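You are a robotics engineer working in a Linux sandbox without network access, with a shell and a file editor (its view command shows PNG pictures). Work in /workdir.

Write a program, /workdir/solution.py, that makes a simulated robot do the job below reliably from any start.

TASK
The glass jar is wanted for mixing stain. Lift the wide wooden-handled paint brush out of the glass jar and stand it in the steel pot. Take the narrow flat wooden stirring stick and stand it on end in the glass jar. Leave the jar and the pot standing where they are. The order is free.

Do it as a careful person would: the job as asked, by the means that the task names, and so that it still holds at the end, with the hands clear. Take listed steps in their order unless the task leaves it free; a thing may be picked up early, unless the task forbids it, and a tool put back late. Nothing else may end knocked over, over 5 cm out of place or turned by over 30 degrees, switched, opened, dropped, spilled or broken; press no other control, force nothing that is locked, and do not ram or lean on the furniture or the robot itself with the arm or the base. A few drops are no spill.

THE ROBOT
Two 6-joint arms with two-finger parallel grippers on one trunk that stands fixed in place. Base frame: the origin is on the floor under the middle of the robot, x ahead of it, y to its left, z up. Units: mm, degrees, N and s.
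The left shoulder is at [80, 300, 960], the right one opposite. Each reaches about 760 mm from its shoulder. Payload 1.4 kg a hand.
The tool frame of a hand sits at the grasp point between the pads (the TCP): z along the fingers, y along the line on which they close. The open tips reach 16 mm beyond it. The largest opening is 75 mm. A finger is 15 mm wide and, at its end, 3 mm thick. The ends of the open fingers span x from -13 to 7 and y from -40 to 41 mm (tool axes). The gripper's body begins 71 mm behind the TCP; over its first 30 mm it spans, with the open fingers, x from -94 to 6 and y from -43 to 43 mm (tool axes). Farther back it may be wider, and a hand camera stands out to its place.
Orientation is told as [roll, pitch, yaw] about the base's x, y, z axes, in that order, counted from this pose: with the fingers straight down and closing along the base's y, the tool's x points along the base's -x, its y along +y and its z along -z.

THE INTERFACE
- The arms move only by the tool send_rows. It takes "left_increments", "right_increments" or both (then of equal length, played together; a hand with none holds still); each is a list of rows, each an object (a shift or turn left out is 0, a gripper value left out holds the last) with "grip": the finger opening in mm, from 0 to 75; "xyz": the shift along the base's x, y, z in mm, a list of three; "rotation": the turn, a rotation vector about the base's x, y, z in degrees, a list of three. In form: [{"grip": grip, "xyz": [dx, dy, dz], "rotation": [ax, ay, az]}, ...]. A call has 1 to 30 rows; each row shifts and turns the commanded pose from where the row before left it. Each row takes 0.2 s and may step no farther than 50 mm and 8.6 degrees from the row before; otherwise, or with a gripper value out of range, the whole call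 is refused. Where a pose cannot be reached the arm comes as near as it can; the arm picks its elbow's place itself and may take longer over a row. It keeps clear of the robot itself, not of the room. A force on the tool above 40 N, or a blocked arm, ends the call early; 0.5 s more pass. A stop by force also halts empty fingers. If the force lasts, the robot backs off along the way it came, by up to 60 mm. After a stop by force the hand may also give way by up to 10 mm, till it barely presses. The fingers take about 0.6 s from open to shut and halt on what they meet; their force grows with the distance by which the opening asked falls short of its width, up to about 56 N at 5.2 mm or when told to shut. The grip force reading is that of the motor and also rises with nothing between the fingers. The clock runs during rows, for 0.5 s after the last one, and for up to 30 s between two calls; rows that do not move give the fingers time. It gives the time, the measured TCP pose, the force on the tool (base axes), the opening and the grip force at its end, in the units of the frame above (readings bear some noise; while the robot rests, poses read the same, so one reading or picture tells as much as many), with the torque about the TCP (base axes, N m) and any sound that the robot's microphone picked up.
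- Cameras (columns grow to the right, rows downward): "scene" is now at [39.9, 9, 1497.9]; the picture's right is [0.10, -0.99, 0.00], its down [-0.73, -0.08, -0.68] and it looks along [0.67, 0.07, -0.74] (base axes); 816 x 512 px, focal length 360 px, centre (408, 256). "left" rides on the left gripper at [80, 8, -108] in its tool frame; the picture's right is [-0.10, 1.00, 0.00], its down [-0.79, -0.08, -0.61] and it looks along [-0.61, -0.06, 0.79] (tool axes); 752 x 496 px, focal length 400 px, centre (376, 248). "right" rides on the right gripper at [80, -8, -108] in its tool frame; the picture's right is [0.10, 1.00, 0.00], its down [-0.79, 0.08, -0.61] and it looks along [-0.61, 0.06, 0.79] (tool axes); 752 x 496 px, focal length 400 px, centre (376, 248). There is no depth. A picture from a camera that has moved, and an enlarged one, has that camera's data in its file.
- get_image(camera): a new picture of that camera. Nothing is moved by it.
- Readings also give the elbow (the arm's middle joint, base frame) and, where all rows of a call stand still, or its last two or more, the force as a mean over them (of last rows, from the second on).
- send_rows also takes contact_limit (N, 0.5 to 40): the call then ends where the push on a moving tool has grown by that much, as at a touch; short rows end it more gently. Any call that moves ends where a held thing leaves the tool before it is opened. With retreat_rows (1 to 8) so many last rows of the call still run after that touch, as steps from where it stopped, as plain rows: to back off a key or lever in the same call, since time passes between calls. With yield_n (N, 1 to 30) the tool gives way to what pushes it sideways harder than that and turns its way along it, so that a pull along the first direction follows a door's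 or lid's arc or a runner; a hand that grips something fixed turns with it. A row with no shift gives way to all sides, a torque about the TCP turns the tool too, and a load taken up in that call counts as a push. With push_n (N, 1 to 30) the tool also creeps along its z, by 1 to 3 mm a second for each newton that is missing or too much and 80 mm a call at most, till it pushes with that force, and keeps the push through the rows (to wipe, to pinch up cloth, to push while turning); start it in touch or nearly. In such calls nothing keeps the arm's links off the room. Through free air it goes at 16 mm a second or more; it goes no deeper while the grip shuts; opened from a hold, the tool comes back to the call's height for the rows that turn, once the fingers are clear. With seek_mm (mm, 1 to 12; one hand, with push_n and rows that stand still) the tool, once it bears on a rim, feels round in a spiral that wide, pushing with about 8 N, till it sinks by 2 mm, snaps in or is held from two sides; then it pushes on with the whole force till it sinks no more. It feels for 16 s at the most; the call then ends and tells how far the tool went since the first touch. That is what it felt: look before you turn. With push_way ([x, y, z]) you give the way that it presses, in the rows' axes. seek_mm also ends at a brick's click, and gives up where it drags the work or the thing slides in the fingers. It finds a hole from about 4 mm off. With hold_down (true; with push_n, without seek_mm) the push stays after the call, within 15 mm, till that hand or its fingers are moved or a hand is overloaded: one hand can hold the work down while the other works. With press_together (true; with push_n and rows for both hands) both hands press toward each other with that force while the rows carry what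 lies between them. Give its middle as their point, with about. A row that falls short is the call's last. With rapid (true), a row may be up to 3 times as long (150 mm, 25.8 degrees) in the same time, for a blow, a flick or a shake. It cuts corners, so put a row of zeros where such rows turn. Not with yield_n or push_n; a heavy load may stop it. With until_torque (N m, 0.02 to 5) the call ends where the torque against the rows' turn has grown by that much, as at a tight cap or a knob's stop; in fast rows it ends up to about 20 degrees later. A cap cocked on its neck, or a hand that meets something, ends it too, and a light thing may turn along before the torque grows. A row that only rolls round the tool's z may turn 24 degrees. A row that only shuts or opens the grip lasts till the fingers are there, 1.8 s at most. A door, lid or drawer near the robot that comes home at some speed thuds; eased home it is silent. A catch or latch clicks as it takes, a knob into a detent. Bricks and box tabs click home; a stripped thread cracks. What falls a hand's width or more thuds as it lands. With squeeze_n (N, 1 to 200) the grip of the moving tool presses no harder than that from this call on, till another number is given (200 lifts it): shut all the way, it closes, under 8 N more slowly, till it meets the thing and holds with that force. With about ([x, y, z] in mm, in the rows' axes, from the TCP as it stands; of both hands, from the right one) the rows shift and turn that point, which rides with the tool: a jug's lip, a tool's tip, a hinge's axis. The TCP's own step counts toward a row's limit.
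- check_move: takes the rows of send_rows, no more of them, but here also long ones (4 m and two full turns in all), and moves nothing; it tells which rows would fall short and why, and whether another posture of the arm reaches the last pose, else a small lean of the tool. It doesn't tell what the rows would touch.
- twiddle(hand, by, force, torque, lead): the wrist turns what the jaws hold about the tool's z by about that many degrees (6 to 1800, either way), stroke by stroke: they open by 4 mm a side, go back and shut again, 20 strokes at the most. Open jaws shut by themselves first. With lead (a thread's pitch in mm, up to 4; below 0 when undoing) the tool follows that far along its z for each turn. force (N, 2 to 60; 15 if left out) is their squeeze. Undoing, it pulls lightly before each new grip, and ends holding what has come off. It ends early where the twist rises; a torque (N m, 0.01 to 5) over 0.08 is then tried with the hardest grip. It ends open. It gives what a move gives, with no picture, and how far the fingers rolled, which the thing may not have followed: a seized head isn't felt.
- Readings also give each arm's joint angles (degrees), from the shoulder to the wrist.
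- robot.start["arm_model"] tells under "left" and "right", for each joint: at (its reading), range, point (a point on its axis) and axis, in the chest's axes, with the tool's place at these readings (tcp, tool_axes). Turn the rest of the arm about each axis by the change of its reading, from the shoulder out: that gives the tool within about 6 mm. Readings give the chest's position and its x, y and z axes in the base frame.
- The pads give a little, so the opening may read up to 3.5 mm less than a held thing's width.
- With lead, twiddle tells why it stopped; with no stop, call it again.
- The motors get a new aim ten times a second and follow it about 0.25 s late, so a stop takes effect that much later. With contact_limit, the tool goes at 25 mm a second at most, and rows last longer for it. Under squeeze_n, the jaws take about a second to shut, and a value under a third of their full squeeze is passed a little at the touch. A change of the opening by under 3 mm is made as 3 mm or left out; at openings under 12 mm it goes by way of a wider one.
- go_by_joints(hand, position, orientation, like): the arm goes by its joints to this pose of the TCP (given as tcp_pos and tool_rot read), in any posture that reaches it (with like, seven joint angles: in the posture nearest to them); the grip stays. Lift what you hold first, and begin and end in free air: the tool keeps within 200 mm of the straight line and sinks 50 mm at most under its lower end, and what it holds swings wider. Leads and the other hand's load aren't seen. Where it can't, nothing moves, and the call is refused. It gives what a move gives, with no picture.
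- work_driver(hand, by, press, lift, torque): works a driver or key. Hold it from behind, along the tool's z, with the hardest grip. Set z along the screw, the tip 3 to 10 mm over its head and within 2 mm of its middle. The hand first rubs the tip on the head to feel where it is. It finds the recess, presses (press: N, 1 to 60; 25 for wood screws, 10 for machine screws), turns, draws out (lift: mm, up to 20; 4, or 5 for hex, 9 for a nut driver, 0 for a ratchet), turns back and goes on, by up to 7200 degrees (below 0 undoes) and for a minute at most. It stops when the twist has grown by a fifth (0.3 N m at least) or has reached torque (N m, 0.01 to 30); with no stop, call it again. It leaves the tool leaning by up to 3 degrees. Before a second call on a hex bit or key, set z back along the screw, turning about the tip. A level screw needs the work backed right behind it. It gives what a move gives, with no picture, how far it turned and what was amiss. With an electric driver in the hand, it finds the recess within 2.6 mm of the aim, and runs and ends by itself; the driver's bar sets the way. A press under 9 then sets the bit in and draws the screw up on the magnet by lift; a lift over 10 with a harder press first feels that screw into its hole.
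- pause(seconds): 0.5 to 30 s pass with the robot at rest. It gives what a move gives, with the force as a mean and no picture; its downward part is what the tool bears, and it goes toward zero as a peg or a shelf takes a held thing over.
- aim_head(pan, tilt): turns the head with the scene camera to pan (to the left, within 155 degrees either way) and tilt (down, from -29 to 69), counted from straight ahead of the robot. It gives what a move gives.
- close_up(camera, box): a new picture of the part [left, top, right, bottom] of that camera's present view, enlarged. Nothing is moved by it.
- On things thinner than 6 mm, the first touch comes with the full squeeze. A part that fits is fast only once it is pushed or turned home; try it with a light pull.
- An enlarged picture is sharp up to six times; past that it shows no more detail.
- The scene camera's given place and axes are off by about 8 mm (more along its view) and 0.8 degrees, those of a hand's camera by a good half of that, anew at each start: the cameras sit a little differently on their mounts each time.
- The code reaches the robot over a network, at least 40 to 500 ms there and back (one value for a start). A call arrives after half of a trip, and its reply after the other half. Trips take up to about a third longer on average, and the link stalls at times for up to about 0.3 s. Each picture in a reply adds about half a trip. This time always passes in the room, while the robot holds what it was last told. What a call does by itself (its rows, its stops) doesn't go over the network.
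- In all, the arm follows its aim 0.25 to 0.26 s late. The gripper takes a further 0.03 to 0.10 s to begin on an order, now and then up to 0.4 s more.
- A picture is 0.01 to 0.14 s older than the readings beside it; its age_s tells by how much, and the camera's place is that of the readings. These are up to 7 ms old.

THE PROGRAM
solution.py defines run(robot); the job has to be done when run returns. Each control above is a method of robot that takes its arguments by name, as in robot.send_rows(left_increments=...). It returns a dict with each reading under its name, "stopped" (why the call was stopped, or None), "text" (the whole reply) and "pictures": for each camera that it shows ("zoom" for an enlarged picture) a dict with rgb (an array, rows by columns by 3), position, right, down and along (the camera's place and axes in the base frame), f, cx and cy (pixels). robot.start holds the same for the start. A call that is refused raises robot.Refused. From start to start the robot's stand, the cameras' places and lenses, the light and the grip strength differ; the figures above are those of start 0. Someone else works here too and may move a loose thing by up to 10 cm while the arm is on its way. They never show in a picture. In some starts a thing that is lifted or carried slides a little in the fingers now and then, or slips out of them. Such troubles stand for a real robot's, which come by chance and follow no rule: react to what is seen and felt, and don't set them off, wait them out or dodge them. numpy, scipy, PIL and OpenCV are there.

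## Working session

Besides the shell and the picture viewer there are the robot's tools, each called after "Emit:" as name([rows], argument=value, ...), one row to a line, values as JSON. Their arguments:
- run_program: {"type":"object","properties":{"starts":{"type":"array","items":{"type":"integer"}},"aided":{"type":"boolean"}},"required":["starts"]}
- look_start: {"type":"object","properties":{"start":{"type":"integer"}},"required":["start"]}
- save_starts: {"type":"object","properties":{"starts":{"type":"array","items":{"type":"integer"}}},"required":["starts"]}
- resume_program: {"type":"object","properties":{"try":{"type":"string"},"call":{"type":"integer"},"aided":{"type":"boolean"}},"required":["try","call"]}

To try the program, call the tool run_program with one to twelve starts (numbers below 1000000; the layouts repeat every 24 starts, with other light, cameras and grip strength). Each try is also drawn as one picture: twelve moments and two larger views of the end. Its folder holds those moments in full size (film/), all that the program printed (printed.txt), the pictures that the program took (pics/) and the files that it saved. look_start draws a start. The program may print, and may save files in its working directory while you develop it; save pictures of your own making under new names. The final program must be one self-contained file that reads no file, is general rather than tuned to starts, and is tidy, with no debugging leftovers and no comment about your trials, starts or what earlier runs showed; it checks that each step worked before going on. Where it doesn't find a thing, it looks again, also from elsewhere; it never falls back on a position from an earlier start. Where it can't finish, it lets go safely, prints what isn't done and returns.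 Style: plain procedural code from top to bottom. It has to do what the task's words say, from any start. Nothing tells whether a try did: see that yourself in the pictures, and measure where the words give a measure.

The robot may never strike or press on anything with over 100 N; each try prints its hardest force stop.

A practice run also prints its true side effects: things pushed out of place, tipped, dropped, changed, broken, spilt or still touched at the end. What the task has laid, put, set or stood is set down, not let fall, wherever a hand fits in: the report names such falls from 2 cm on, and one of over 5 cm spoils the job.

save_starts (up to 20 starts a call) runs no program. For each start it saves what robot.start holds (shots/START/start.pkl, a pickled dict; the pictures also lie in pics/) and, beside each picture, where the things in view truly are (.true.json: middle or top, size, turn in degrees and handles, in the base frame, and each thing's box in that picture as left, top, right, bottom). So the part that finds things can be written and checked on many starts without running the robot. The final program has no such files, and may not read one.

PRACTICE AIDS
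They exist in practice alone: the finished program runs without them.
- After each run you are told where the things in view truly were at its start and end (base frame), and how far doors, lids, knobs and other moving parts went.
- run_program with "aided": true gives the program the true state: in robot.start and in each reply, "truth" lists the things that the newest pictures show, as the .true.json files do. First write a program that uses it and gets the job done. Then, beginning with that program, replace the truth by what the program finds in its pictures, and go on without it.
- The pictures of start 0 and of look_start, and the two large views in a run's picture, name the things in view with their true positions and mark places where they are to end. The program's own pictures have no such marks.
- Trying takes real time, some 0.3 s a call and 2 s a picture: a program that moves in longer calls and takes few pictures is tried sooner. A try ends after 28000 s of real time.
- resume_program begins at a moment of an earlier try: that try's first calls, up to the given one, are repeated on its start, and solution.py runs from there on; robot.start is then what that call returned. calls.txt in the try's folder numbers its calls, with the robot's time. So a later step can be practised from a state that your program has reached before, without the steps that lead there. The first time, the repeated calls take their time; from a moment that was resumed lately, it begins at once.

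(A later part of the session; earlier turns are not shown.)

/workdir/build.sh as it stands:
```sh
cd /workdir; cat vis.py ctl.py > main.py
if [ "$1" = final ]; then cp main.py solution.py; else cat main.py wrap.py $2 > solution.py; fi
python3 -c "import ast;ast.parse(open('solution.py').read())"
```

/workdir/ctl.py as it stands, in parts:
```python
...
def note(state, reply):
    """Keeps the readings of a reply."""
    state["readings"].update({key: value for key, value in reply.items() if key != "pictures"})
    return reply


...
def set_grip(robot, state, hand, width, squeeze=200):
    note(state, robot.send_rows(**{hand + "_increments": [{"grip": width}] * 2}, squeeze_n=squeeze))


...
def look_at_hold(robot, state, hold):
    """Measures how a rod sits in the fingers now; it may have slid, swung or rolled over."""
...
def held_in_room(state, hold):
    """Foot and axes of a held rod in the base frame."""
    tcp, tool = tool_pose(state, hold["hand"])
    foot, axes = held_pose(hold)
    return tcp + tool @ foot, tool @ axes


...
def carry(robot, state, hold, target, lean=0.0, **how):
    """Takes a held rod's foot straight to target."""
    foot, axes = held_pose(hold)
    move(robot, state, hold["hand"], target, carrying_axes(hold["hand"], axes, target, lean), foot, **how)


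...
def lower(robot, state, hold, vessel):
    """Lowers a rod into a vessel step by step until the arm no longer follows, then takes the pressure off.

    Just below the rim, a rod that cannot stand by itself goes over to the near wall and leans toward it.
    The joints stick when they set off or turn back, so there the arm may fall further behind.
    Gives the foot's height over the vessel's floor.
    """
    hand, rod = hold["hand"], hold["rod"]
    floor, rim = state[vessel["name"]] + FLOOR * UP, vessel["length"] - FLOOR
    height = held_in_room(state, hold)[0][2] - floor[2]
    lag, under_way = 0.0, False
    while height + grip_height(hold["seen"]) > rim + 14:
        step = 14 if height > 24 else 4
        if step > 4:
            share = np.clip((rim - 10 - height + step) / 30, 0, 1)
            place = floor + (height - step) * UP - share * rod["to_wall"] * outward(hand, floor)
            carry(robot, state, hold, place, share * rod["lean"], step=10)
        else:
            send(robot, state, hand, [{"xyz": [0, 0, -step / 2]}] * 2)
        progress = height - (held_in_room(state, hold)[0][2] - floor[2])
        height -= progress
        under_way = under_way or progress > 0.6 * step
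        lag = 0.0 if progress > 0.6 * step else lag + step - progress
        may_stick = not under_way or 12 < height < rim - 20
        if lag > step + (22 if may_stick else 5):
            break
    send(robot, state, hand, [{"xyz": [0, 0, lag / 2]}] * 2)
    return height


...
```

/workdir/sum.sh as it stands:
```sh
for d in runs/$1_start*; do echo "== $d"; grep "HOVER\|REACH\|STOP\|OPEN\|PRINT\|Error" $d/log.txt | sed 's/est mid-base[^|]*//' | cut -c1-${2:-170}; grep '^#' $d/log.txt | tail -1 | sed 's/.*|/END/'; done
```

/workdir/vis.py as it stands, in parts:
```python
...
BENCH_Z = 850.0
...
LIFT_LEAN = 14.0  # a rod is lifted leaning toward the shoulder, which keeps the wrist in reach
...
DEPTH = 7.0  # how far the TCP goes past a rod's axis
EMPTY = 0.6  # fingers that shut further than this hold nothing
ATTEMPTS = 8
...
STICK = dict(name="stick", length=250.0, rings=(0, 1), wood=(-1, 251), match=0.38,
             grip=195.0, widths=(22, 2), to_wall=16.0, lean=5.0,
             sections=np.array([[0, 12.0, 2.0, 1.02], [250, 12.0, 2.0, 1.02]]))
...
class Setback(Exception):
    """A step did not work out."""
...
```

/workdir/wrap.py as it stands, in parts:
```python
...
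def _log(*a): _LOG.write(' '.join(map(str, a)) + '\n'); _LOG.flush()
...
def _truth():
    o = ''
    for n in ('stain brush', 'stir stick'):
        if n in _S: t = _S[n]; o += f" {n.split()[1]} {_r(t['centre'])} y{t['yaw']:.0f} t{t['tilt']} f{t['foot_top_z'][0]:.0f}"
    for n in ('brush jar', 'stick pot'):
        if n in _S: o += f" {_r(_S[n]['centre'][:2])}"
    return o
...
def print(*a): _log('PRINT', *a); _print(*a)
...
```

Emit:
run_program(starts=[45,51,41,34,48], aided=true)

```text
start 45: the program ran to its end; ended at 815 s after 677 calls; force stops 0; side effects: none; picture: runs/020_start45/film.png
truly, at the start (base frame, mm): stain brush middle [550.0, 80.0, 959.0], turned -90.0 degrees; stick pot middle [550.0, -80.0, 915.0], turned -90.0 degrees; stir stick middle [525.0, -80.0, 975.0], turned -90.0 degrees; brush jar middle [550.0, 80.0, 905.0], turned -90.0 degrees; toe kick block middle [685.0, 240.0, 869.0], turned -90.0 degrees; drawer liner panel middle [710.0, -340.0, 856.0], turned -90.0 degrees; staple gun middle [730.0, -200.0, 894.0], turned -82.0 degrees; staple gun lever middle [729.0, -200.0, 967.0], turned to -0.0 degrees (shut 0.0, open 19.0); wall cleat middle [675.0, 530.0, 869.0], turned -88.0 degrees; felted display panel middle [710.0, -40.0, 859.0], turned -92.0 degrees; shelf pin rail middle [810.0, 230.0, 859.0], turned -87.0 degrees
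truly, at the end (base frame, mm): stain brush middle [535.0, -88.0, 958.0], turned -67.0 degrees; stick pot middle [552.0, -81.0, 915.0], turned -88.0 degrees; stir stick middle [522.0, 94.0, 979.0], turned -115.0 degrees; brush jar middle [548.0, 80.0, 905.0], turned -87.0 degrees; staple gun lever middle [729.0, -200.0, 967.0], turned to -0.0 degrees (shut 0.0, open 19.0); drawer liner panel middle [710.0, -340.0, 856.0], turned -90.0 degrees; staple gun middle [730.0, -200.0, 894.0], turned -82.0 degrees; toe kick block middle [685.0, 240.0, 869.0], turned -90.0 degrees; wall cleat middle [675.0, 530.0, 869.0], turned -88.0 degrees; felted display panel middle [710.0, -40.0, 859.0], turned -92.0 degrees
truly, parts that move: staple gun lever turns from 0 (shut) to 19 (open) degrees: -0 at the start, -0 to -0 on the way, -0 at the end; nail slides from 0 (shut) to 14 (open) mm: 0 at the start, 0 to 0 on the way, 0 at the end; spray adhesive button slides from 0 (shut) to 3 (open) mm: -0 at the start, -0 to -0 on the way, -0 at the end
Done: the brush stands in the pot and the stick in the jar.

start 51: the program ran to its end; ended at 898 s after 691 calls; force stops 0; side effects: none; picture: runs/020_start51/film.png
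truly, at the start (base frame, mm): stain brush middle [600.0, 80.0, 959.0], turned -90.0 degrees; stick pot middle [600.0, -80.0, 915.0], turned -90.0 degrees; stir stick middle [575.0, -80.0, 975.0], turned -90.0 degrees; brush jar middle [600.0, 80.0, 905.0], turned -90.0 degrees; toe kick block middle [735.0, 240.0, 869.0], turned -90.0 degrees; drawer liner panel middle [760.0, -340.0, 856.0], turned -90.0 degrees; staple gun middle [780.0, -200.0, 894.0], turned -82.0 degrees; wall cleat middle [725.0, 530.0, 869.0], turned -88.0 degrees; staple gun lever middle [779.0, -200.0, 967.0], turned to -0.0 degrees (shut 0.0, open 19.0); felted display panel middle [760.0, -40.0, 859.0], turned -92.0 degrees
truly, at the end (base frame, mm): stain brush middle [584.0, -86.0, 957.0], turned -69.0 degrees; stick pot middle [600.0, -80.0, 915.0], turned -90.0 degrees; stir stick middle [566.0, 93.0, 979.0], turned -109.0 degrees; brush jar middle [592.0, 84.0, 905.0], turned -87.0 degrees; toe kick block middle [735.0, 240.0, 869.0], turned -90.0 degrees; staple gun lever middle [779.0, -200.0, 967.0], turned to -0.0 degrees (shut 0.0, open 19.0); staple gun middle [780.0, -200.0, 894.0], turned -82.0 degrees; drawer liner panel middle [760.0, -340.0, 856.0], turned -90.0 degrees; wall cleat middle [725.0, 530.0, 869.0], turned -88.0 degrees
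truly, parts that move: staple gun lever turns from 0 (shut) to 19 (open) degrees: -0 at the start, -0 to -0 on the way, -0 at the end; nail slides from 0 (shut) to 14 (open) mm: 0 at the start, 0 to 0 on the way, 0 at the end
Done: the brush stands in the pot and the stick in the jar.

start 41: the program ran to its end; ended at 825 s after 693 calls; force stops 0; side effects: none; picture: runs/020_start41/film.png
truly, at the start (base frame, mm): stain brush middle [550.0, 80.0, 959.0], turned -90.0 degrees; stick pot middle [550.0, -80.0, 915.0], turned -90.0 degrees; stir stick middle [525.0, -80.0, 975.0], turned -90.0 degrees; brush jar middle [550.0, 80.0, 905.0], turned -90.0 degrees; toe kick block middle [685.0, 240.0, 869.0], turned -90.0 degrees; drawer liner panel middle [710.0, -340.0, 856.0], turned -90.0 degrees; staple gun middle [730.0, -200.0, 894.0], turned -82.0 degrees; staple gun lever middle [729.0, -200.0, 967.0], turned to -0.0 degrees (shut 0.0, open 19.0); wall cleat middle [675.0, 530.0, 869.0], turned -88.0 degrees; screw middle [683.0, 530.0, 900.0], slid to 0.0 (shut 0.0, open 16.0); felted display panel middle [710.0, -40.0, 859.0], turned -92.0 degrees; shelf pin rail middle [810.0, 230.0, 859.0], turned -87.0 degrees
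truly, at the end (base frame, mm): stain brush middle [533.0, -90.0, 958.0], turned -55.0 degrees; stick pot middle [550.0, -80.0, 915.0], turned -90.0 degrees; stir stick middle [524.0, 96.0, 979.0], turned -115.0 degrees; brush jar middle [550.0, 82.0, 905.0], turned -86.0 degrees; toe kick block middle [685.0, 240.0, 869.0], turned -90.0 degrees; nail middle [695.0, 190.0, 898.0], slid to 0.0 (shut 0.0, open 14.0); staple gun lever middle [729.0, -200.0, 967.0], turned to -0.0 degrees (shut 0.0, open 19.0); staple gun middle [730.0, -200.0, 894.0], turned -82.0 degrees; drawer liner panel middle [710.0, -340.0, 856.0], turned -90.0 degrees; wall cleat middle [675.0, 530.0, 869.0], turned -88.0 degrees
truly, parts that move: staple gun lever turns from 0 (shut) to 19 (open) degrees: -0 at the start, -0 to -0 on the way, -0 at the end; screw slides from 0 (shut) to 16 (open) mm: 0 at the start, 0 to 0 on the way, 0 at the end; nail slides from 0 (shut) to 14 (open) mm: 0 at the start, 0 to 0 on the way, 0 at the end
Done: the brush stands in the pot and the stick in the jar.

start 34: the program ran to its end; ended at 829 s after 703 calls; force stops 0; side effects: none; picture: runs/020_start34/film.png
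truly, at the start (base frame, mm): stain brush middle [600.0, 130.0, 959.0], turned -90.0 degrees; stick pot middle [600.0, -30.0, 915.0], turned -90.0 degrees; stir stick middle [575.0, -30.0, 975.0], turned -90.0 degrees; brush jar middle [600.0, 130.0, 905.0], turned -90.0 degrees; toe kick block middle [735.0, 290.0, 869.0], turned -90.0 degrees; drawer liner panel middle [760.0, -290.0, 856.0], turned -90.0 degrees; staple gun middle [780.0, -150.0, 894.0], turned -82.0 degrees; staple gun lever middle [779.0, -150.0, 967.0], turned to -0.0 degrees (shut 0.0, open 19.0); wall cleat middle [725.0, 580.0, 869.0], turned -88.0 degrees
truly, at the end (base frame, mm): stain brush middle [600.0, -25.0, 959.0], turned -86.0 degrees; stick pot middle [600.0, -30.0, 915.0], turned -90.0 degrees; stir stick middle [573.0, 143.0, 979.0], turned -111.0 degrees; brush jar middle [600.0, 132.0, 905.0], turned -87.0 degrees; nail middle [745.0, 240.0, 898.0], slid to 0.0 (shut 0.0, open 14.0); toe kick block middle [735.0, 290.0, 869.0], turned -90.0 degrees; drawer liner panel middle [760.0, -290.0, 856.0], turned -90.0 degrees; staple gun lever middle [779.0, -150.0, 967.0], turned to -0.0 degrees (shut 0.0, open 19.0); staple gun middle [780.0, -150.0, 894.0], turned -82.0 degrees
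truly, parts that move: staple gun lever turns from 0 (shut) to 19 (open) degrees: -0 at the start, -0 to -0 on the way, -0 at the end; nail slides from 0 (shut) to 14 (open) mm: 0 at the start, 0 to 0 on the way, 0 at the end
Done: the brush stands in the pot and the stick in the jar.

start 48: the program ran to its end; ended at 824 s after 669 calls; force stops 0; side effects: none; picture: runs/020_start48/film.png
truly, at the start (base frame, mm): stain brush middle [650.0, 80.0, 959.0], turned -90.0 degrees; stick pot middle [650.0, -80.0, 915.0], turned -90.0 degrees; stir stick middle [625.0, -80.0, 975.0], turned -90.0 degrees; brush jar middle [650.0, 80.0, 905.0], turned -90.0 degrees; toe kick block middle [785.0, 240.0, 869.0], turned -90.0 degrees; drawer liner panel middle [810.0, -340.0, 856.0], turned -90.0 degrees; staple gun middle [830.0, -200.0, 894.0], turned -82.0 degrees; wall cleat middle [775.0, 530.0, 869.0], turned -88.0 degrees
truly, at the end (base frame, mm): stain brush middle [647.0, -77.0, 959.0], turned -77.0 degrees; stick pot middle [650.0, -80.0, 915.0], turned -90.0 degrees; stir stick middle [624.0, 93.0, 979.0], turned -107.0 degrees; brush jar middle [650.0, 82.0, 905.0], turned -86.0 degrees; toe kick block middle [785.0, 240.0, 869.0], turned -90.0 degrees; nail middle [795.0, 190.0, 898.0], slid to 0.0 (shut 0.0, open 14.0)
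truly, parts that move: staple gun lever turns from 0 (shut) to 19 (open) degrees: -0 at the start, -0 to -0 on the way, -0 at the end; nail slides from 0 (shut) to 14 (open) mm: 0 at the start, 0 to 0 on the way, 0 at the end
Done: the brush stands in the pot and the stick in the jar.
```

```bash
cd /workdir && cat > trial.py <<'E'
import glob,sys
T={}
for d in sorted(glob.glob('runs/%s_start*'%sys.argv[1])):
    for l in open(d+'/log.txt'):
        if l.startswith('TRIAL'):
            w=l.split();T.setdefault(w[1],[]).append(f"f{float(w[4])-854:.0f}/t{w[6]}/dz{w[8]}>{w[10]}")
        if 'STOP' in l or 'REACH' in l or 'Setback' in l: print(d,l[:50],l[-100:].strip())
for k,v in T.items(): print(k,' '.join(v))
E
python3 trial.py 020
```

```text
runs/020_start41 #18 25.2 advance>advance>fetch>take l [427, -86, 1 [550, 80] [550, -80]  REACH  4 at its end (1 is at the shoulder); short by 6.0 mm and 1.0 degrees)
0 f0/t8/dz-10>26 f0/t8/dz-7>16 f0/t5/dz-5>8 f0/t4/dz-5>8 f0/t6/dz-5>12 f0/t6/dz-6>10 f0/t6/dz-7>12 f0/t6/dz-6>25 f0/t10/dz-8>26 f0/t6/dz-6>11 f0/t7/dz-7>9 f0/t4/dz-7>9 f0/t4/dz-8>7 f0/t8/dz-9>11 f0/t6/dz-7>9 f0/t7/dz-8>11 f0/t6/dz-10>6 f0/t6/dz-5>8 f0/t4/dz-6>4 f0/t4/dz-10>4
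10 f0/t6/dz-3>12 f0/t4/dz0>4 f0/t6/dz-4>8 f0/t5/dz0>6 f0/t5/dz-3>9 f0/t6/dz-1>8 f0/t4/dz0>7 f0/t11/dz-7>12 f0/t6/dz-1>8 f0/t5/dz-3>7 f0/t5/dz-2>6 f0/t5/dz-1>6 f0/t6/dz-5>10 f0/t7/dz-5>9 f0/t6/dz-5>8 f0/t6/dz-3>8 f0/t5/dz0>6 f0/t4/dz-3>5 f0/t3/dz-7>1 f0/t4/dz-4>5
18 f1/t5/dz2>6 f1/t3/dz2>4 f0/t4/dz-1>4 f1/t4/dz1>6 f4/t4/dz1>5 f3/t3/dz2>4 f4/t5/dz2>5 f4/t4/dz2>5 f2/t4/dz2>5 f2/t4/dz1>7 f2/t3/dz1>4 f3/t4/dz0>5 f0/t5/dz-2>5 f0/t5/dz-1>5 f0/t4/dz0>5 f0/t4/dz-2>4 f0/t4/dz2>6 f1/t3/dz1>4 f1/t3/dz1>3 f0/t4/dz1>4
```

```bash
cd /workdir && cat > ed.py <<'E'
def edit(f,*pairs):
    c=open(f).read()
    for a,b in pairs:
        assert c.count(a)==1,(a,c.count(a));c=c.replace(a,b)
    open(f,'w').write(c)
E
python3 - <<'E'
from ed import edit
edit('ctl.py',('[{"xyz": [0, 0, lag / 2]}] * 2','[{"xyz": [0, 0, (lag + SAG) / 2]}] * 2'))
edit('vis.py',('EMPTY = 0.6','SAG = 12.0  # how far a hand sinks when it opens, unless its aim is raised first\nEMPTY = 0.6'),('to_wall=16.0, lean=5.0','to_wall=16.0, lean=6.0'))
E
cat > hook_drop.py <<'E'

ATTEMPTS = 14
_DROPS = {'brush': 7, 'stick': 0}; _R = np.random.default_rng(int(time.time()))
_lift_clear = lift_clear
def lift_clear(robot, state, hold, over):
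    n = hold['rod']['name']
    if _DROPS[n] > 0 and held_in_room(state, hold)[0][2] < 880:
        _DROPS[n] -= 1
        look_at_hold(robot, state, hold)
        h = _R.uniform(55, 90)
        carry(robot, state, hold, np.r_[over[:2] + _R.normal(size=2) * 4, BENCH_Z + h], LIFT_LEAN * h / 160, step=14)
        set_grip(robot, state, hold['hand'], 40)
        note(state, robot.pause(seconds=1))
        _log('DROPPED', _truth())
        set_grip(robot, state, hold['hand'], 75)
        raise Setback('forced drop')
    _lift_clear(robot, state, hold, over)
E
sh build.sh dev hook_drop.py
```

```text
(no output)
```

Emit:
run_program(starts=[52,54,2,53], aided=true)

```text
start 52: the program ran to its end; ended at 550 s after 348 calls; force stops 0; side effects: none; picture: runs/021_start52/film.png
truly, at the start (base frame, mm): stain brush middle [650.0, 80.0, 959.0], turned -90.0 degrees; stick pot middle [650.0, -80.0, 915.0], turned -90.0 degrees; stir stick middle [625.0, -80.0, 975.0], turned -90.0 degrees; brush jar middle [650.0, 80.0, 905.0], turned -90.0 degrees; toe kick block middle [785.0, 240.0, 869.0], turned -90.0 degrees; drawer liner panel middle [810.0, -340.0, 856.0], turned -90.0 degrees; staple gun middle [830.0, -200.0, 894.0], turned -82.0 degrees; wall cleat middle [775.0, 530.0, 869.0], turned -88.0 degrees
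truly, at the end (base frame, mm): stain brush middle [651.0, -78.0, 959.0], turned 22.0 degrees; stick pot middle [650.0, -80.0, 915.0], turned -90.0 degrees; stir stick middle [609.0, 82.0, 978.0], turned -121.0 degrees; brush jar middle [634.0, 66.0, 905.0], turned -99.0 degrees; toe kick block middle [785.0, 240.0, 869.0], turned -90.0 degrees
truly, parts that move: staple gun lever turns from 0 (shut) to 19 (open) degrees: -0 at the start, -0 to -0 on the way, -0 at the end; nail slides from 0 (shut) to 14 (open) mm: 0 at the start, 0 to 0 on the way, 0 at the end
Setback: forced drop
Setback: forced drop
Setback: forced drop
Setback: forced drop
Setback: forced drop
Setback: forced drop
Setback: forced drop
Done: the brush stands in the pot and the stick in the jar.

start 54: the program ran to its end; ended at 582 s after 470 calls; force stops 0; side effects: stick pot tipped; stain brush on the floor; stir stick on the floor; stick pot was pushed out of place; stir stick was dropped, not set down; picture: runs/021_start54/film.png
truly, at the start (base frame, mm): stain brush middle [600.0, 130.0, 959.0], turned -90.0 degrees; stick pot middle [600.0, -30.0, 915.0], turned -90.0 degrees; stir stick middle [575.0, -30.0, 975.0], turned -90.0 degrees; brush jar middle [600.0, 130.0, 905.0], turned -90.0 degrees; toe kick block middle [735.0, 290.0, 869.0], turned -90.0 degrees; drawer liner panel middle [760.0, -290.0, 856.0], turned -90.0 degrees; staple gun middle [780.0, -150.0, 894.0], turned -82.0 degrees; staple gun lever middle [779.0, -150.0, 967.0], turned to -0.0 degrees (shut 0.0, open 19.0); wall cleat middle [725.0, 580.0, 869.0], turned -88.0 degrees
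truly, at the end (base frame, mm): stain brush middle [339.0, 9.0, 8.0], turned -13.0 degrees; stick pot middle [571.0, -100.0, 883.0], turned -4.0 degrees; stir stick middle [198.0, 770.0, 2.0], turned 79.0 degrees; brush jar middle [596.0, 128.0, 905.0], turned -87.0 degrees; nail middle [745.0, 340.0, 898.0], slid to 0.0 (shut 0.0, open 14.0); nail middle [745.0, 240.0, 898.0], slid to 0.0 (shut 0.0, open 14.0); toe kick block middle [735.0, 290.0, 869.0], turned -90.0 degrees; staple gun lever middle [779.0, -150.0, 967.0], turned to -0.0 degrees (shut 0.0, open 19.0); drawer liner panel middle [760.0, -290.0, 856.0], turned -90.0 degrees; staple gun middle [780.0, -150.0, 894.0], turned -82.0 degrees
truly, parts that move: staple gun lever turns from 0 (shut) to 19 (open) degrees: -0 at the start, -0 to -0 on the way, -0 at the end; nail slides from 0 (shut) to 14 (open) mm: 0 at the start, 0 to 0 on the way, 0 at the end; screw slides from 0 (shut) to 16 (open) mm: 0 at the start, 0 to 0 on the way, 0 at the end
Setback: forced drop
Setback: forced drop
Setback: forced drop
Setback: forced drop
Setback: forced drop
Setback: forced drop
Setback: forced drop
Setback: the head camera does not find the held brush
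Setback: the head camera does not find the held brush
Setback: the head camera does not find the held brush
Setback: the head camera does not find the held brush
Setback: the head camera does not find the held brush
Setback: the head camera does not find the held brush
Setback: the head camera does not find the held brush
Not done: the stick is not seen to stand in the jar.
Not done: the brush is not seen to stand in the pot.

start 2: the program ran to its end; ended at 558 s after 327 calls; force stops 0; side effects: none; picture: runs/021_start2/film.png
truly, at the start (base frame, mm): stain brush middle [600.0, 130.0, 959.0], turned -90.0 degrees; stick pot middle [600.0, -30.0, 915.0], turned -90.0 degrees; stir stick middle [575.0, -30.0, 975.0], turned -90.0 degrees; brush jar middle [600.0, 130.0, 905.0], turned -90.0 degrees; toe kick block middle [735.0, 290.0, 869.0], turned -90.0 degrees; drawer liner panel middle [760.0, -290.0, 856.0], turned -90.0 degrees; staple gun middle [780.0, -150.0, 894.0], turned -82.0 degrees; staple gun lever middle [779.0, -150.0, 967.0], turned to -0.0 degrees (shut 0.0, open 19.0); wall cleat middle [725.0, 580.0, 869.0], turned -88.0 degrees
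truly, at the end (base frame, mm): stain brush middle [611.0, -33.0, 959.0], turned 25.0 degrees; stick pot middle [606.0, -29.0, 915.0], turned -90.0 degrees; stir stick middle [547.0, 122.0, 978.0], turned -103.0 degrees; brush jar middle [576.0, 115.0, 905.0], turned -83.0 degrees; nail middle [745.0, 240.0, 898.0], slid to 0.0 (shut 0.0, open 14.0); toe kick block middle [735.0, 290.0, 869.0], turned -90.0 degrees; staple gun lever middle [779.0, -150.0, 967.0], turned to -0.0 degrees (shut 0.0, open 19.0)
truly, parts that move: staple gun lever turns from 0 (shut) to 19 (open) degrees: -0 at the start, -0 to -0 on the way, -0 at the end; nail slides from 0 (shut) to 14 (open) mm: 0 at the start, 0 to 0 on the way, 0 at the end; screw slides from 0 (shut) to 16 (open) mm: 0 at the start, 0 to 0 on the way, 0 at the end; spray adhesive button slides from 0 (shut) to 3 (open) mm: -0 at the start, -0 to -0 on the way, -0 at the end
Setback: forced drop
Setback: forced drop
Setback: forced drop
Setback: forced drop
Setback: forced drop
Setback: forced drop
Setback: forced drop
Done: the brush stands in the pot and the stick in the jar.

start 53: the program ran to its end; ended at 463 s after 354 calls; force stops 0; side effects: none; picture: runs/021_start53/film.png
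truly, at the start (base frame, mm): stain brush middle [550.0, 80.0, 959.0], turned -90.0 degrees; stick pot middle [550.0, -80.0, 915.0], turned -90.0 degrees; stir stick middle [525.0, -80.0, 975.0], turned -90.0 degrees; brush jar middle [550.0, 80.0, 905.0], turned -90.0 degrees; toe kick block middle [685.0, 240.0, 869.0], turned -90.0 degrees; drawer liner panel middle [710.0, -340.0, 856.0], turned -90.0 degrees; staple gun middle [730.0, -200.0, 894.0], turned -82.0 degrees; staple gun lever middle [729.0, -200.0, 967.0], turned to -0.0 degrees (shut 0.0, open 19.0); wall cleat middle [675.0, 530.0, 869.0], turned -88.0 degrees; felted display panel middle [710.0, -40.0, 859.0], turned -92.0 degrees; shelf pin rail middle [810.0, 230.0, 859.0], turned -87.0 degrees
truly, at the end (base frame, mm): stain brush middle [553.0, -100.0, 958.0], turned 22.0 degrees; stick pot middle [546.0, -82.0, 915.0], turned -83.0 degrees; stir stick middle [521.0, 92.0, 967.0], turned -116.0 degrees; brush jar middle [548.0, 78.0, 905.0], turned -93.0 degrees; toe kick block middle [685.0, 240.0, 869.0], turned -90.0 degrees; staple gun lever middle [729.0, -200.0, 967.0], turned to -0.0 degrees (shut 0.0, open 19.0); staple gun middle [730.0, -200.0, 894.0], turned -82.0 degrees; drawer liner panel middle [710.0, -340.0, 856.0], turned -90.0 degrees; wall cleat middle [675.0, 530.0, 869.0], turned -88.0 degrees
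truly, parts that move: staple gun lever turns from 0 (shut) to 19 (open) degrees: -0 at the start, -0 to -0 on the way, -0 at the end; nail slides from 0 (shut) to 14 (open) mm: 0 at the start, 0 to 0 on the way, 0 at the end; screw slides from 0 (shut) to 16 (open) mm: 0 at the start, 0 to 0 on the way, 0 at the end
Setback: forced drop
Setback: forced drop
Setback: forced drop
Setback: forced drop
Setback: forced drop
Setback: forced drop
Setback: forced drop
Setback: the pot is not to be seen
Done: the brush stands in the pot and the stick in the jar.
```

```bash
cd /workdir && for s in 52 54 2 53; do echo == $s; grep "DROPPED\|HOLD brush\|locate>fit_standing" runs/021_start$s/log.txt | sed 's/stick \[[^]]*\] y[-0-9]* t[0-9]* f[0-9]* //; s/.*fit_thing/  fit/; s/ at \[[^]]*\]//; s/ (.*s)$//; s/HOLD brush//' | awk '/DROPPED/{n=0} {n++} n<5' | cut -c1-120 | grep -v "^  fit" | head -$([ $s = 54 ] && echo 22 || echo 18); done
```

```text
== 52
    grip 151 axis [0, 0] roll 8 w 21.8 footz 852 |  brush [650, 81, 959] y-90 t1 f854 [650, 80] [650, -80]
DROPPED  brush [628, 77, 958] y-76 t12 f853 [650, 80] [650, -80]
    grip 153 axis [-1, 2] roll 1 w 21.4 footz 852 |  brush [628, 76, 958] y-76 t12 f853 [650, 80] [650, -80]
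DROPPED  brush [632, 65, 958] y-49 t13 f853 [650, 80] [650, -80]
    grip 150 axis [0, 1] roll -9 w 21.4 footz 852 |  brush [632, 65, 958] y-49 t13 f853 [650, 80] [650, -80]
DROPPED  brush [650, 67, 959] y-44 t5 f854 [650, 80] [650, -80]
    grip 152 axis [0, 1] roll -18 w 21.4 footz 853 |  brush [650, 67, 959] y-44 t5 f854 [650, 80] [650, -80]
DROPPED  brush [642, 58, 957] y-25 t12 f853 [650, 80] [650, -80]
    grip 154 axis [-1, -5] roll -73 w 12.9 footz 853 |  brush [642, 59, 959] y-11 t13 f853 [650, 79] [650, -80]
DROPPED  brush [633, 87, 959] y68 t7 f853 [646, 76] [650, -80]
    grip 144 axis [0, -6] roll 75 w 12.5 footz 859 |  brush [633, 87, 959] y52 t8 f853 [646, 76] [650, -80]
DROPPED  brush [644, 60, 959] y37 t4 f854 [640, 68] [650, -80]
    grip 154 axis [-1, 3] roll 56 w 11.6 footz 849 |  brush [647, 51, 960] y-5 t12 f853 [640, 68] [650, -80]
DROPPED  brush [630, 67, 959] y35 t1 f854 [634, 65] [650, -80]
    grip 151 axis [0, -1] roll 97 w 11.9 footz 856 |  brush [630, 69, 959] y34 t0 f854 [634, 65] [650, -80]
    grip 152 axis [0, -5] roll 97 w 11.9 footz 1014 |  brush [609, 55, 1116] y35 t14 f1009 [634, 65] [650, -80]
== 54
    grip 152 axis [1, 1] roll 10 w 21.9 footz 852 |  brush [600, 131, 959] y-90 t1 f854 [600, 130] [600, -30]
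DROPPED  brush [581, 119, 956] y-61 t16 f853 [600, 130] [600, -30]
    grip 150 axis [0, 0] roll 0 w 21.9 footz 854 |  brush [581, 119, 956] y-61 t16 f853 [600, 130] [600, -30]
DROPPED  brush [581, 118, 956] y-58 t16 f853 [600, 130] [600, -30]
    grip 151 axis [2, 0] roll -2 w 21.3 footz 854 |  brush [581, 120, 956] y-61 t16 f853 [600, 130] [600, -30]
DROPPED  brush [587, 113, 958] y-45 t9 f853 [600, 130] [600, -30]
    grip 152 axis [1, 0] roll -19 w 20.4 footz 854 |  brush [586, 114, 958] y-45 t9 f853 [600, 130] [600, -30]
DROPPED  brush [589, 110, 958] y-32 t11 f853 [600, 130] [600, -30]
    grip 155 axis [0, -5] roll -123 w 12.0 footz 856 |  brush [591, 113, 959] y1 t13 f853 [600, 130] [600, -30]
DROPPED  brush [592, 139, 959] y35 t6 f854 [597, 130] [600, -30]
    grip 160 axis [1, -3] roll 93 w 12.0 footz 849 |  brush [585, 149, 957] y30 t13 f853 [597, 130] [600, -30]
DROPPED  brush [616, 124, 952] y75 t23 f852 [597, 130] [600, -30]
    grip 151 axis [0, 7] roll 34 w 20.7 footz 854 |  brush [616, 123, 953] y71 t23 f852 [597, 129] [600, -30]
DROPPED  brush [618, 129, 953] y91 t22 f852 [597, 129] [600, -30]
    grip 152 axis [1, 6] roll 19 w 21.3 footz 854 |  brush [617, 130, 953] y91 t22 f852 [597, 129] [600, -30]
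    grip 152 axis [1, 6] roll 19 w 12.0 footz 1002 |  brush [595, 125, 1057] y93 t12 f951 [596, 128] [600, -30]
== 2
    grip 151 axis [0, 2] roll 8 w 21.3 footz 853 |  brush [600, 131, 959] y-90 t0 f854 [600, 130] [600, -30]
DROPPED  brush [579, 123, 957] y-70 t13 f853 [600, 130] [600, -30]
    grip 148 axis [1, 1] roll -1 w 21.7 footz 854 |  brush [579, 124, 957] y-71 t13 f853 [600, 130] [600, -30]
DROPPED  brush [590, 114, 959] y-43 t7 f853 [600, 130] [600, -30]
    grip 151 axis [2, -13] roll -13 w 21.3 footz 853 |  brush [589, 115, 959] y-43 t7 f853 [600, 130] [600, -30]
DROPPED  brush [590, 110, 957] y-32 t13 f853 [600, 130] [600, -30]
    grip 156 axis [-1, -4] roll -66 w 12.2 footz 852 |  brush [590, 114, 959] y-8 t14 f853 [600, 130] [600, -30]
DROPPED  brush [587, 145, 957] y2 t13 f853 [592, 123] [600, -30]
    grip 155 axis [0, 6] roll 102 w 12.6 footz 848 |  brush [587, 145, 957] y11 t14 f853 [592, 123] [600, -30]
DROPPED  brush [578, 141, 958] y30 t11 f853 [592, 124] [600, -30]
    grip 152 axis [0, 0] roll 94 w 12.6 footz 853 |  brush [579, 141, 958] y29 t12 f853 [592, 124] [600, -30]
DROPPED  brush [611, 113, 956] y61 t17 f853 [591, 124] [600, -30]
    grip 150 axis [-1, 1] roll -65 w 11.2 footz 851 |  brush [603, 113, 959] y8 t16 f853 [591, 124] [600, -30]
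DROPPED  brush [566, 118, 959] y37 t4 f854 [577, 115] [600, -30]
    grip 137 axis [-1, 2] roll 90 w 12.9 footz 865 |  brush [561, 125, 958] y42 t10 f853 [577, 115] [600, -30]
    grip 135 axis [-1, 0] roll 91 w 12.9 footz 1015 |  brush [553, 101, 1105] y41 t17 f999 [577, 115] [600, -30]
== 53
    grip 152 axis [0, 3] roll 0 w 21.1 footz 853 |  brush [550, 80, 959] y-90 t0 f854 [550, 80] [550, -80]
DROPPED  brush [536, 62, 958] y-36 t11 f853 [550, 80] [550, -80]
    grip 151 axis [0, -2] roll -77 w 12.1 footz 854 |  brush [537, 64, 959] y-29 t12 f854 [550, 80] [550, -80]
DROPPED  brush [556, 62, 959] y27 t7 f854 [550, 80] [550, -80]
    grip 140 axis [1, 2] roll 70 w 12.0 footz 860 |  brush [556, 60, 959] y14 t9 f853 [550, 80] [550, -80]
DROPPED  brush [551, 65, 959] y33 t5 f854 [550, 78] [550, -80]
    grip 153 axis [-1, -2] roll 66 w 11.9 footz 855 |  brush [556, 61, 959] y9 t11 f853 [550, 78] [550, -80]
DROPPED  brush [551, 73, 959] y38 t1 f854 [549, 78] [550, -80]
    grip 154 axis [-1, 0] roll 82 w 11.9 footz 853 |  brush [550, 72, 959] y38 t0 f854 [549, 78] [550, -80]
DROPPED  brush [552, 85, 959] y36 t4 f854 [549, 78] [550, -80]
    grip 159 axis [-1, -3] roll 96 w 12.2 footz 850 |  brush [543, 99, 957] y27 t15 f853 [549, 78] [550, -80]
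DROPPED  brush [543, 73, 959] y38 t0 f854 [549, 78] [550, -80]
    grip 152 axis [0, 5] roll 96 w 11.8 footz 856 |  brush [543, 74, 959] y37 t0 f854 [549, 78] [550, -80]
DROPPED  brush [563, 62, 957] y50 t15 f853 [549, 78] [550, -80]
    grip 153 axis [0, 8] roll 30 w 20.4 footz 854 |  brush [564, 63, 957] y50 t15 f853 [549, 78] [550, -80]
    grip 163 axis [2, 5] roll -73 w 9.1 footz 1006 |  brush [546, 61, 1051] y41 t13 f944 [549, 78] [550, -80]
```

View /workdir/runs/021_start54/film.png

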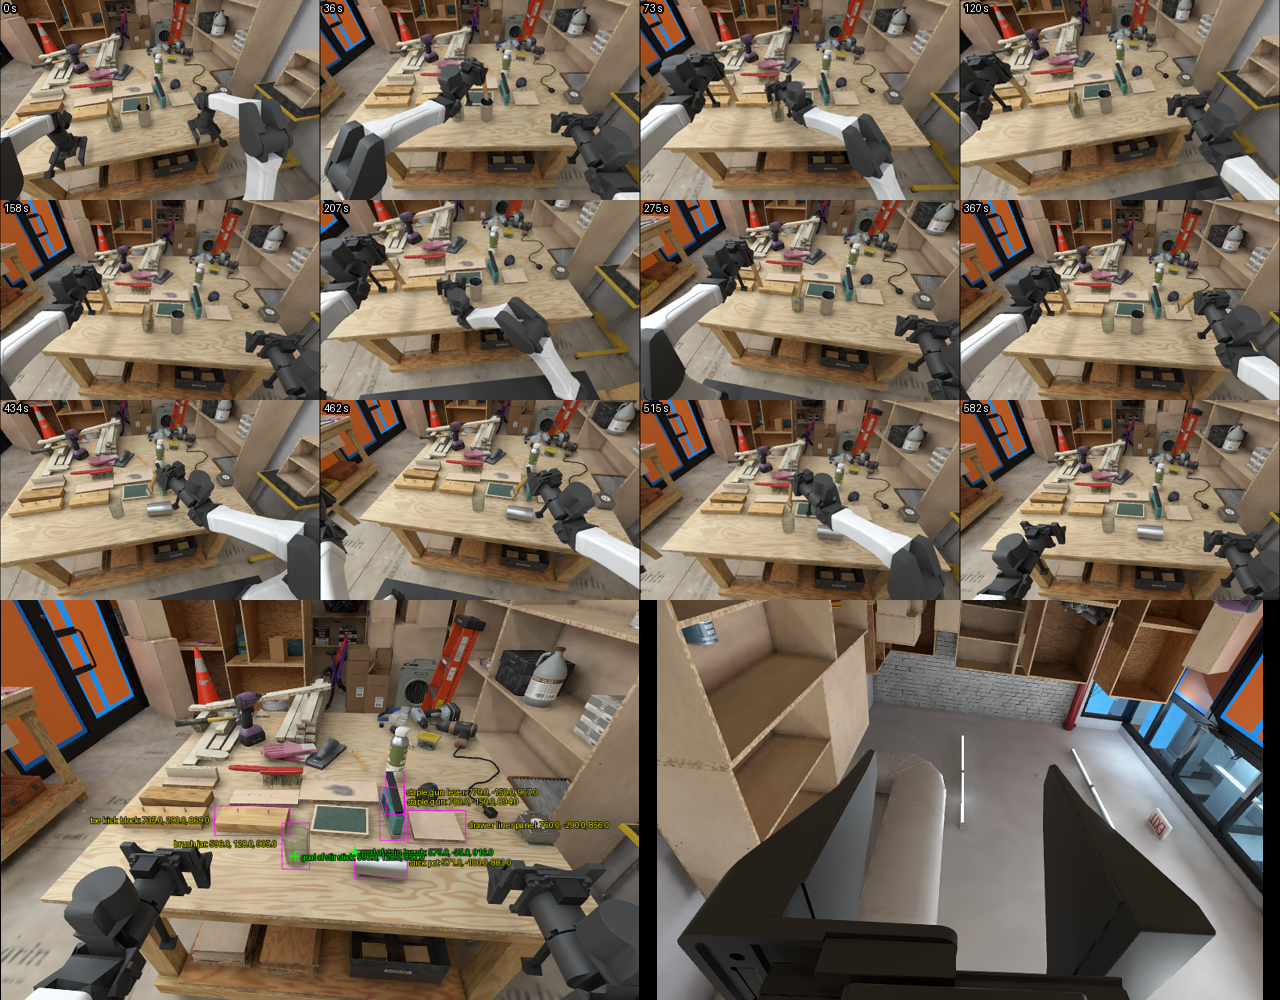

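```bash
cd /workdir; awk '/DROPPED/{n++} n==7' runs/021_start54/log.txt | grep "fit[0-9]\|HOLD\|PRINT" | sed 's/stick \[[^]]*\] y[-0-9]* t[0-9]* f[0-9]* //; s/look_at_hold>look_at_hold>//; s/>fit_near>fit_thing//; s/ (.*s)$//' | cut -c1-135 | sed -n '11,30p;60,80p';  awk '/DROPPED/{n++} n==7' runs/021_start53/log.txt | grep "fit[0-9]\|HOLD\|PRINT" | sed 's/stick \[[^]]*\] y[-0-9]* t[0-9]* f[0-9]* //; s/look_at_hold>look_at_hold>//; s/>fit_near>fit_thing//; s/ (.*s)$//' | cut -c1-135 | sed -n '14,26p'
```

```text
   fit102 pic95 advance>locate>fit_standing>fit_thing [-19.1, -0.8, 28.4, 1.2, -0.4] 0.79
   fit103 pic96 advance>fetch>take [3.4, 0.4, -10.0, -2.7, 0.4, 1.6] 0.93
   fit104 pic97 advance>fetch>take [-3.9, 0.3, 3.8, 0.3, -0.6, -0.1] 0.82
   fit105 pic98 advance>fetch>take [-2.3, -0.1, 3.2, -0.2, -2.7, -0.3] 0.92
   fit106 pic99 advance>fetch>lift_clear>lift_clear>fit_held [1.4, 0.5, -0.9, -3.6, 0.8, 0.0] 0.86
   HOLD brush grip 152 at [0, 0, -4] axis [1, 6] roll 19 w 21.3 footz 854 |  brush [617, 130, 953] y91 t22 f852 [597, 129] [600, -30]
   fit107 pic100 advance>fetch>lift_clear>lift_clear>fit_held [15.3, -0.7, 8.8, 0.8, 1.2, -1.4] 0.26
   fit108 pic100 advance>fetch>lift_clear>lift_clear>fit_held [-2.3, -2.0, -4.1, 0.6, -1.5, -0.3] 0.29
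   HOLD brush grip 152 at [0, 0, -4] axis [1, 6] roll 19 w 12.0 footz 1002 |  brush [595, 125, 1057] y93 t12 f951 [596, 128] [600, -30]
   fit109 pic101 advance>put>centre_over>centre_over>fit_held [-6.1, -1.1, 2.7, 0.3, -4.1, 0.1] 0.18
   HOLD brush grip 152 at [0, 0, -4] axis [1, 6] roll 19 w 11.7 footz 1016 |  brush [626, -20, 1073] y79 t10 f967 [596, 128] [600, -30]
   fit110 pic102 advance>put>centre_over>centre_over>look_at_vessel>fit_vessel [0.6, -0.0, 0.0] 0.83
   fit111 pic102 advance>put>centre_over>centre_over [5.5, 18.2, -7.3, 3.5, -12.9, -7.8] 0.72
   fit112 pic103 advance>put>centre_over>centre_over>fit_held [-8.9, -0.7, 1.5, 1.2, -1.9, 0.1] 0.16
   HOLD brush grip 152 at [0, 0, -4] axis [1, 6] roll 19 w 11.7 footz 1006 |  brush [625, -38, 1070] y79 t11 f964 [596, 128] [600, -30]
   fit113 pic104 advance>put>centre_over>centre_over>look_at_vessel>fit_vessel [0.2, -0.0, 0.0] 0.83
   fit114 pic104 advance>put>centre_over>centre_over [11.8, 1.7, -0.8, 4.2, -16.9, -9.5] 0.80
   fit115 pic105 advance>put>centre_over>centre_over>fit_held [-5.4, -1.0, 2.4, 1.0, -5.1, -0.4] 0.16
   HOLD brush grip 152 at [0, 0, -4] axis [1, 6] roll 19 w 11.7 footz 1005 |  brush [619, -41, 1071] y79 t14 f965 [596, 128] [600, -30]
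   fit116 pic106 advance>put>centre_over>centre_over>look_at_vessel>fit_vessel [-0.0, 0.0, 0.0] 0.83
   fit136 pic122 step_aside>wait_aside>fit_held [-0.0, -0.0, -0.1, -0.0, -0.1, 0.1] 0.99
   HOLD stick grip 190 at [0, -1, -5] axis [-1, 1] roll 0 w 21.9 footz 1010 |  brush [605, -42, 1083] y25 t21 f978 [596, 128] [600, -30
   fit137 pic123 step_aside>lift_clear>lift_clear>fit_held [-9.7, 1.3, -3.1, 0.7, -3.1, 0.6] 0.20
   HOLD brush grip 152 at [0, 0, -4] axis [1, 6] roll 19 w 9.0 footz 1013 |  brush [605, -42, 1083] y25 t21 f978 [596, 128] [600, -30]
   fit138 pic124 step_aside>wait_aside>fit_held [3.5, 1.6, -2.6, 1.6, -3.4, 1.1] 0.21
   HOLD brush grip 152 at [0, 0, -4] axis [1, 6] roll 19 w 9.0 footz 1004 |  brush [570, -226, 1074] y8 t26 f971 [596, 128] [601, -30]
   fit139 pic126 find_vessels>fit_vessel [6.2, -34.0, -0.0] 0.82
   fit140 pic127 find_vessels>fit_vessel [0.4, -0.1, -0.6] 0.80
   fit141 pic127 find_vessels>fit_vessel [0.9, 125.1, -0.0] 0.80
   fit142 pic128 find_vessels>fit_vessel [0.5, 0.2, -0.8] 0.78
   fit143 pic129 advance>put>centre_over>centre_over>fit_held [5.2, 0.6, -4.6, -0.2, -3.6, 0.5] 0.23
   HOLD brush grip 152 at [0, 0, -4] axis [1, 6] roll 19 w 9.0 footz 1010 |  brush [597, -42, 1078] y27 t18 f972 [596, 128] [602, -28]
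   fit144 pic130 advance>put>centre_over>centre_over>look_at_vessel>fit_vessel [2.0, 2.1, 0.0] 0.76
   fit145 pic130 advance>put>centre_over>centre_over [-7.0, -11.9, -1.2, 2.6, -4.5, 10.3] 0.37
PRINT Setback: the head camera does not find the held brush
   fit146 pic131 step_aside>lift_clear>lift_clear>fit_held [-0.0, 0.1, 0.0, -0.0, -0.1, -0.1] 0.96
   HOLD stick grip 190 at [0, -1, -5] axis [0, 1] roll 0 w 21.9 footz 1010 |  brush [597, -42, 1078] y27 t18 f972 [596, 128] [602, -28]
   fit147 pic132 step_aside>wait_aside>fit_held [-0.0, 0.0, -0.1, -0.0, -0.1, 0.0] 0.99
   HOLD stick grip 190 at [0, -1, -6] axis [0, 1] roll 0 w 21.9 footz 1006 |  brush [596, -42, 1078] y27 t18 f972 [596, 128] [602, -28]
   fit148 pic133 step_aside>lift_clear>lift_clear>fit_held [3.6, 0.8, -4.9, 0.5, -4.0, 0.7] 0.26
   HOLD brush grip 152 at [0, 0, -4] axis [1, 6] roll 19 w 9.0 footz 1010 |  brush [596, -42, 1078] y27 t18 f972 [596, 128] [602, -28]
   fit102 pic96 advance>fetch>take [0.0, 0.1, 0.3, 0.7, -0.4, -0.2] 0.88
   fit103 pic97 advance>fetch>lift_clear>lift_clear>fit_held [-0.3, 0.9, -1.4, -0.8, 0.3, 0.1] 0.78
   HOLD brush grip 153 at [0, 0, -8] axis [0, 8] roll 30 w 20.4 footz 854 |  brush [564, 63, 957] y50 t15 f853 [549, 78] [550, -80]
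   fit104 pic98 advance>fetch>lift_clear>lift_clear>fit_held [41.3, 2.1, 6.9, 2.9, 1.0, -0.7] 0.40
   fit105 pic98 advance>fetch>lift_clear>lift_clear>fit_held [9.7, -0.2, 13.0, -12.6, -2.6, 0.1] 0.45
   HOLD brush grip 163 at [0, 0, 6] axis [2, 5] roll -73 w 9.1 footz 1006 |  brush [546, 61, 1051] y41 t13 f944 [549, 78] [550, -80]
   fit106 pic99 advance>put>centre_over>centre_over>fit_held [36.9, 0.9, 4.5, 0.6, 1.2, 2.0] 0.97
   HOLD brush grip 200 at [0, 1, 14] axis [0, 6] roll -72 w 9.2 footz 978 |  brush [533, -89, 1071] y27 t4 f965 [549, 78] [553, -100]
   fit107 pic100 advance>put>centre_over>centre_over>look_at_vessel>fit_vessel [8.0, -6.9, 0.0] 0.14
   fit108 pic101 advance>put>centre_over>centre_over>look_at_vessel>fit_vessel [145.8, -77.3, -0.0] 0.46
   fit109 pic102 advance>put>centre_over>centre_over>look_at_vessel>fit_vessel [6.5, -6.1, 0.0] 0.15
PRINT Setback: the pot is not to be seen
   fit110 pic103 step_aside>lift_clear>lift_clear>fit_held [0.0, 0.0, -0.0, -0.0, 0.1, -0.0] 0.99
```

```bash
cd /workdir && grep "find_vessels>fit\|look_at_vessel>fit\|PRINT Setback: the" runs/021_start54/log.txt | tail -32 | sed 's/advance>put>centre_over>centre_over>//; s/>fit_vessel//; s/ (.*s)$//' | cut -c1-90; grep "lay_down" runs/021_start54/log.txt | head -3 | cut -c1-90; python3 - <<'E'
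import glob,re,numpy as np
S={}
for d in sorted(glob.glob('runs/01[5-9]_start*')+glob.glob('runs/020_start*')):
    L=open(d+'/log.txt').read().split('\n')
    for i,l in enumerate(L):
        m=re.match(r'\s+fit\d+ pic\d+ (\S+) \[.*\] ([\d.]+)',l)
        if not m: continue
        w=m[1]
        k='hold '+L[i+1].split()[1] if 'fit_held' in w and 'HOLD' in L[i+1] else 'vessel hover' if 'centre_over>look_at_v' in w else 'vessel' if 'fit_vessel' in w and 'side' not in w else 'approach' if 'take' in w else 'hover' if 'centre_over>fit_near' in w else 'fingers' if 'fingers' in w else None
        if k: S.setdefault(k,[]).append(float(m[2]))
for k,v in S.items(): print(k,len(v),np.sort(v)[:8],np.median(v))
E
```

```text
   fit169 pic154 find_vessels [34.8, -38.7, 0.0] 0.66
   fit170 pic155 find_vessels [-6.6, -1.7, 7.1] 0.69
   fit171 pic155 find_vessels [-250.4, 205.5, -0.0] 0.88
   fit172 pic156 find_vessels [14.6, 15.6, -14.9] 0.65
   fit174 pic158 look_at_vessel [10.5, 2.8, 0.0] 0.66
PRINT Setback: the head camera does not find the held brush
   fit180 pic164 find_vessels [-7.1, 123.5, 0.0] 0.66
   fit181 pic165 find_vessels [-6.6, -1.8, 6.7] 0.65
   fit182 pic165 find_vessels [176.4, -133.9, 0.0] 0.47
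   fit183 pic166 find_vessels [-5.0, 0.1, 3.8] 0.41
   fit184 pic168 find_vessels [36.8, -37.4, 0.0] 0.68
   fit185 pic169 find_vessels [-6.4, -1.6, 5.7] 0.68
   fit186 pic169 find_vessels [-224.0, -97.3, -0.0] 0.59
   fit187 pic170 find_vessels [0.9, 0.9, -1.5] 0.42
   fit188 pic172 find_vessels [-240.6, 173.4, -0.0] 0.81
   fit189 pic173 find_vessels [-1.8, -3.4, 2.8] 0.52
   fit190 pic173 find_vessels [57.0, 287.5, 0.0] 0.78
   fit191 pic174 find_vessels [-4.9, -0.8, 6.5] 0.80
   fit193 pic176 look_at_vessel [-11.5, 2.6, 0.0] 0.50
PRINT Setback: the head camera does not find the held brush
   fit199 pic182 find_vessels [-12.2, 121.3, -0.0] 0.65
   fit200 pic183 find_vessels [-3.8, -1.3, 4.4] 0.66
   fit201 pic183 find_vessels [116.7, -106.2, 0.0] 0.47
   fit202 pic184 find_vessels [-0.6, 0.2, 1.2] 0.39
   fit203 pic186 find_vessels [33.9, -38.8, 0.0] 0.67
   fit204 pic187 find_vessels [-3.5, -0.8, 3.7] 0.68
   fit205 pic187 find_vessels [-237.7, 219.9, 0.0] 0.70
   fit206 pic188 find_vessels [3.6, 3.3, -6.1] 0.64
   fit208 pic190 look_at_vessel [4.5, 1.2, 0.0] 0.63
   fit211 pic192 look_at_vessel [0.1, 0.0, -0.0] 0.64
   fit214 pic194 look_at_vessel [0.1, -0.0, -0.0] 0.64
PRINT Setback: the head camera does not find the held brush
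#425 519.8 give_up>lay_down l [241, 587, 1110] F[-1, -5, -6] w21.9 | brush [608, 109, 1075
#426 520.5 give_up>lay_down l [242, 587, 1109] F[0, 2, 1] w21.9 | brush [608, 109, 1075] y
#427 521.5 give_up>lay_down l [243, 588, 1099] F[-1, 3, 3] w21.9 | brush [608, 109, 1075] 
fingers 92 [0.87 0.87 0.87 0.88 0.89 0.89 0.89 0.9 ] 0.93
vessel 569 [0.63 0.66 0.68 0.68 0.68 0.69 0.69 0.69] 0.76
approach 492 [0.5  0.78 0.79 0.79 0.8  0.81 0.81 0.81] 0.95
hold stick 434 [0.78 0.78 0.82 0.82 0.83 0.83 0.84 0.84] 0.97
hold brush 196 [0.41 0.45 0.46 0.46 0.49 0.53 0.69 0.71] 0.875
vessel hover 253 [0.69 0.69 0.69 0.7  0.7  0.7  0.7  0.7 ] 0.76
hover 253 [0.74 0.74 0.75 0.76 0.76 0.77 0.77 0.77] 0.93
```

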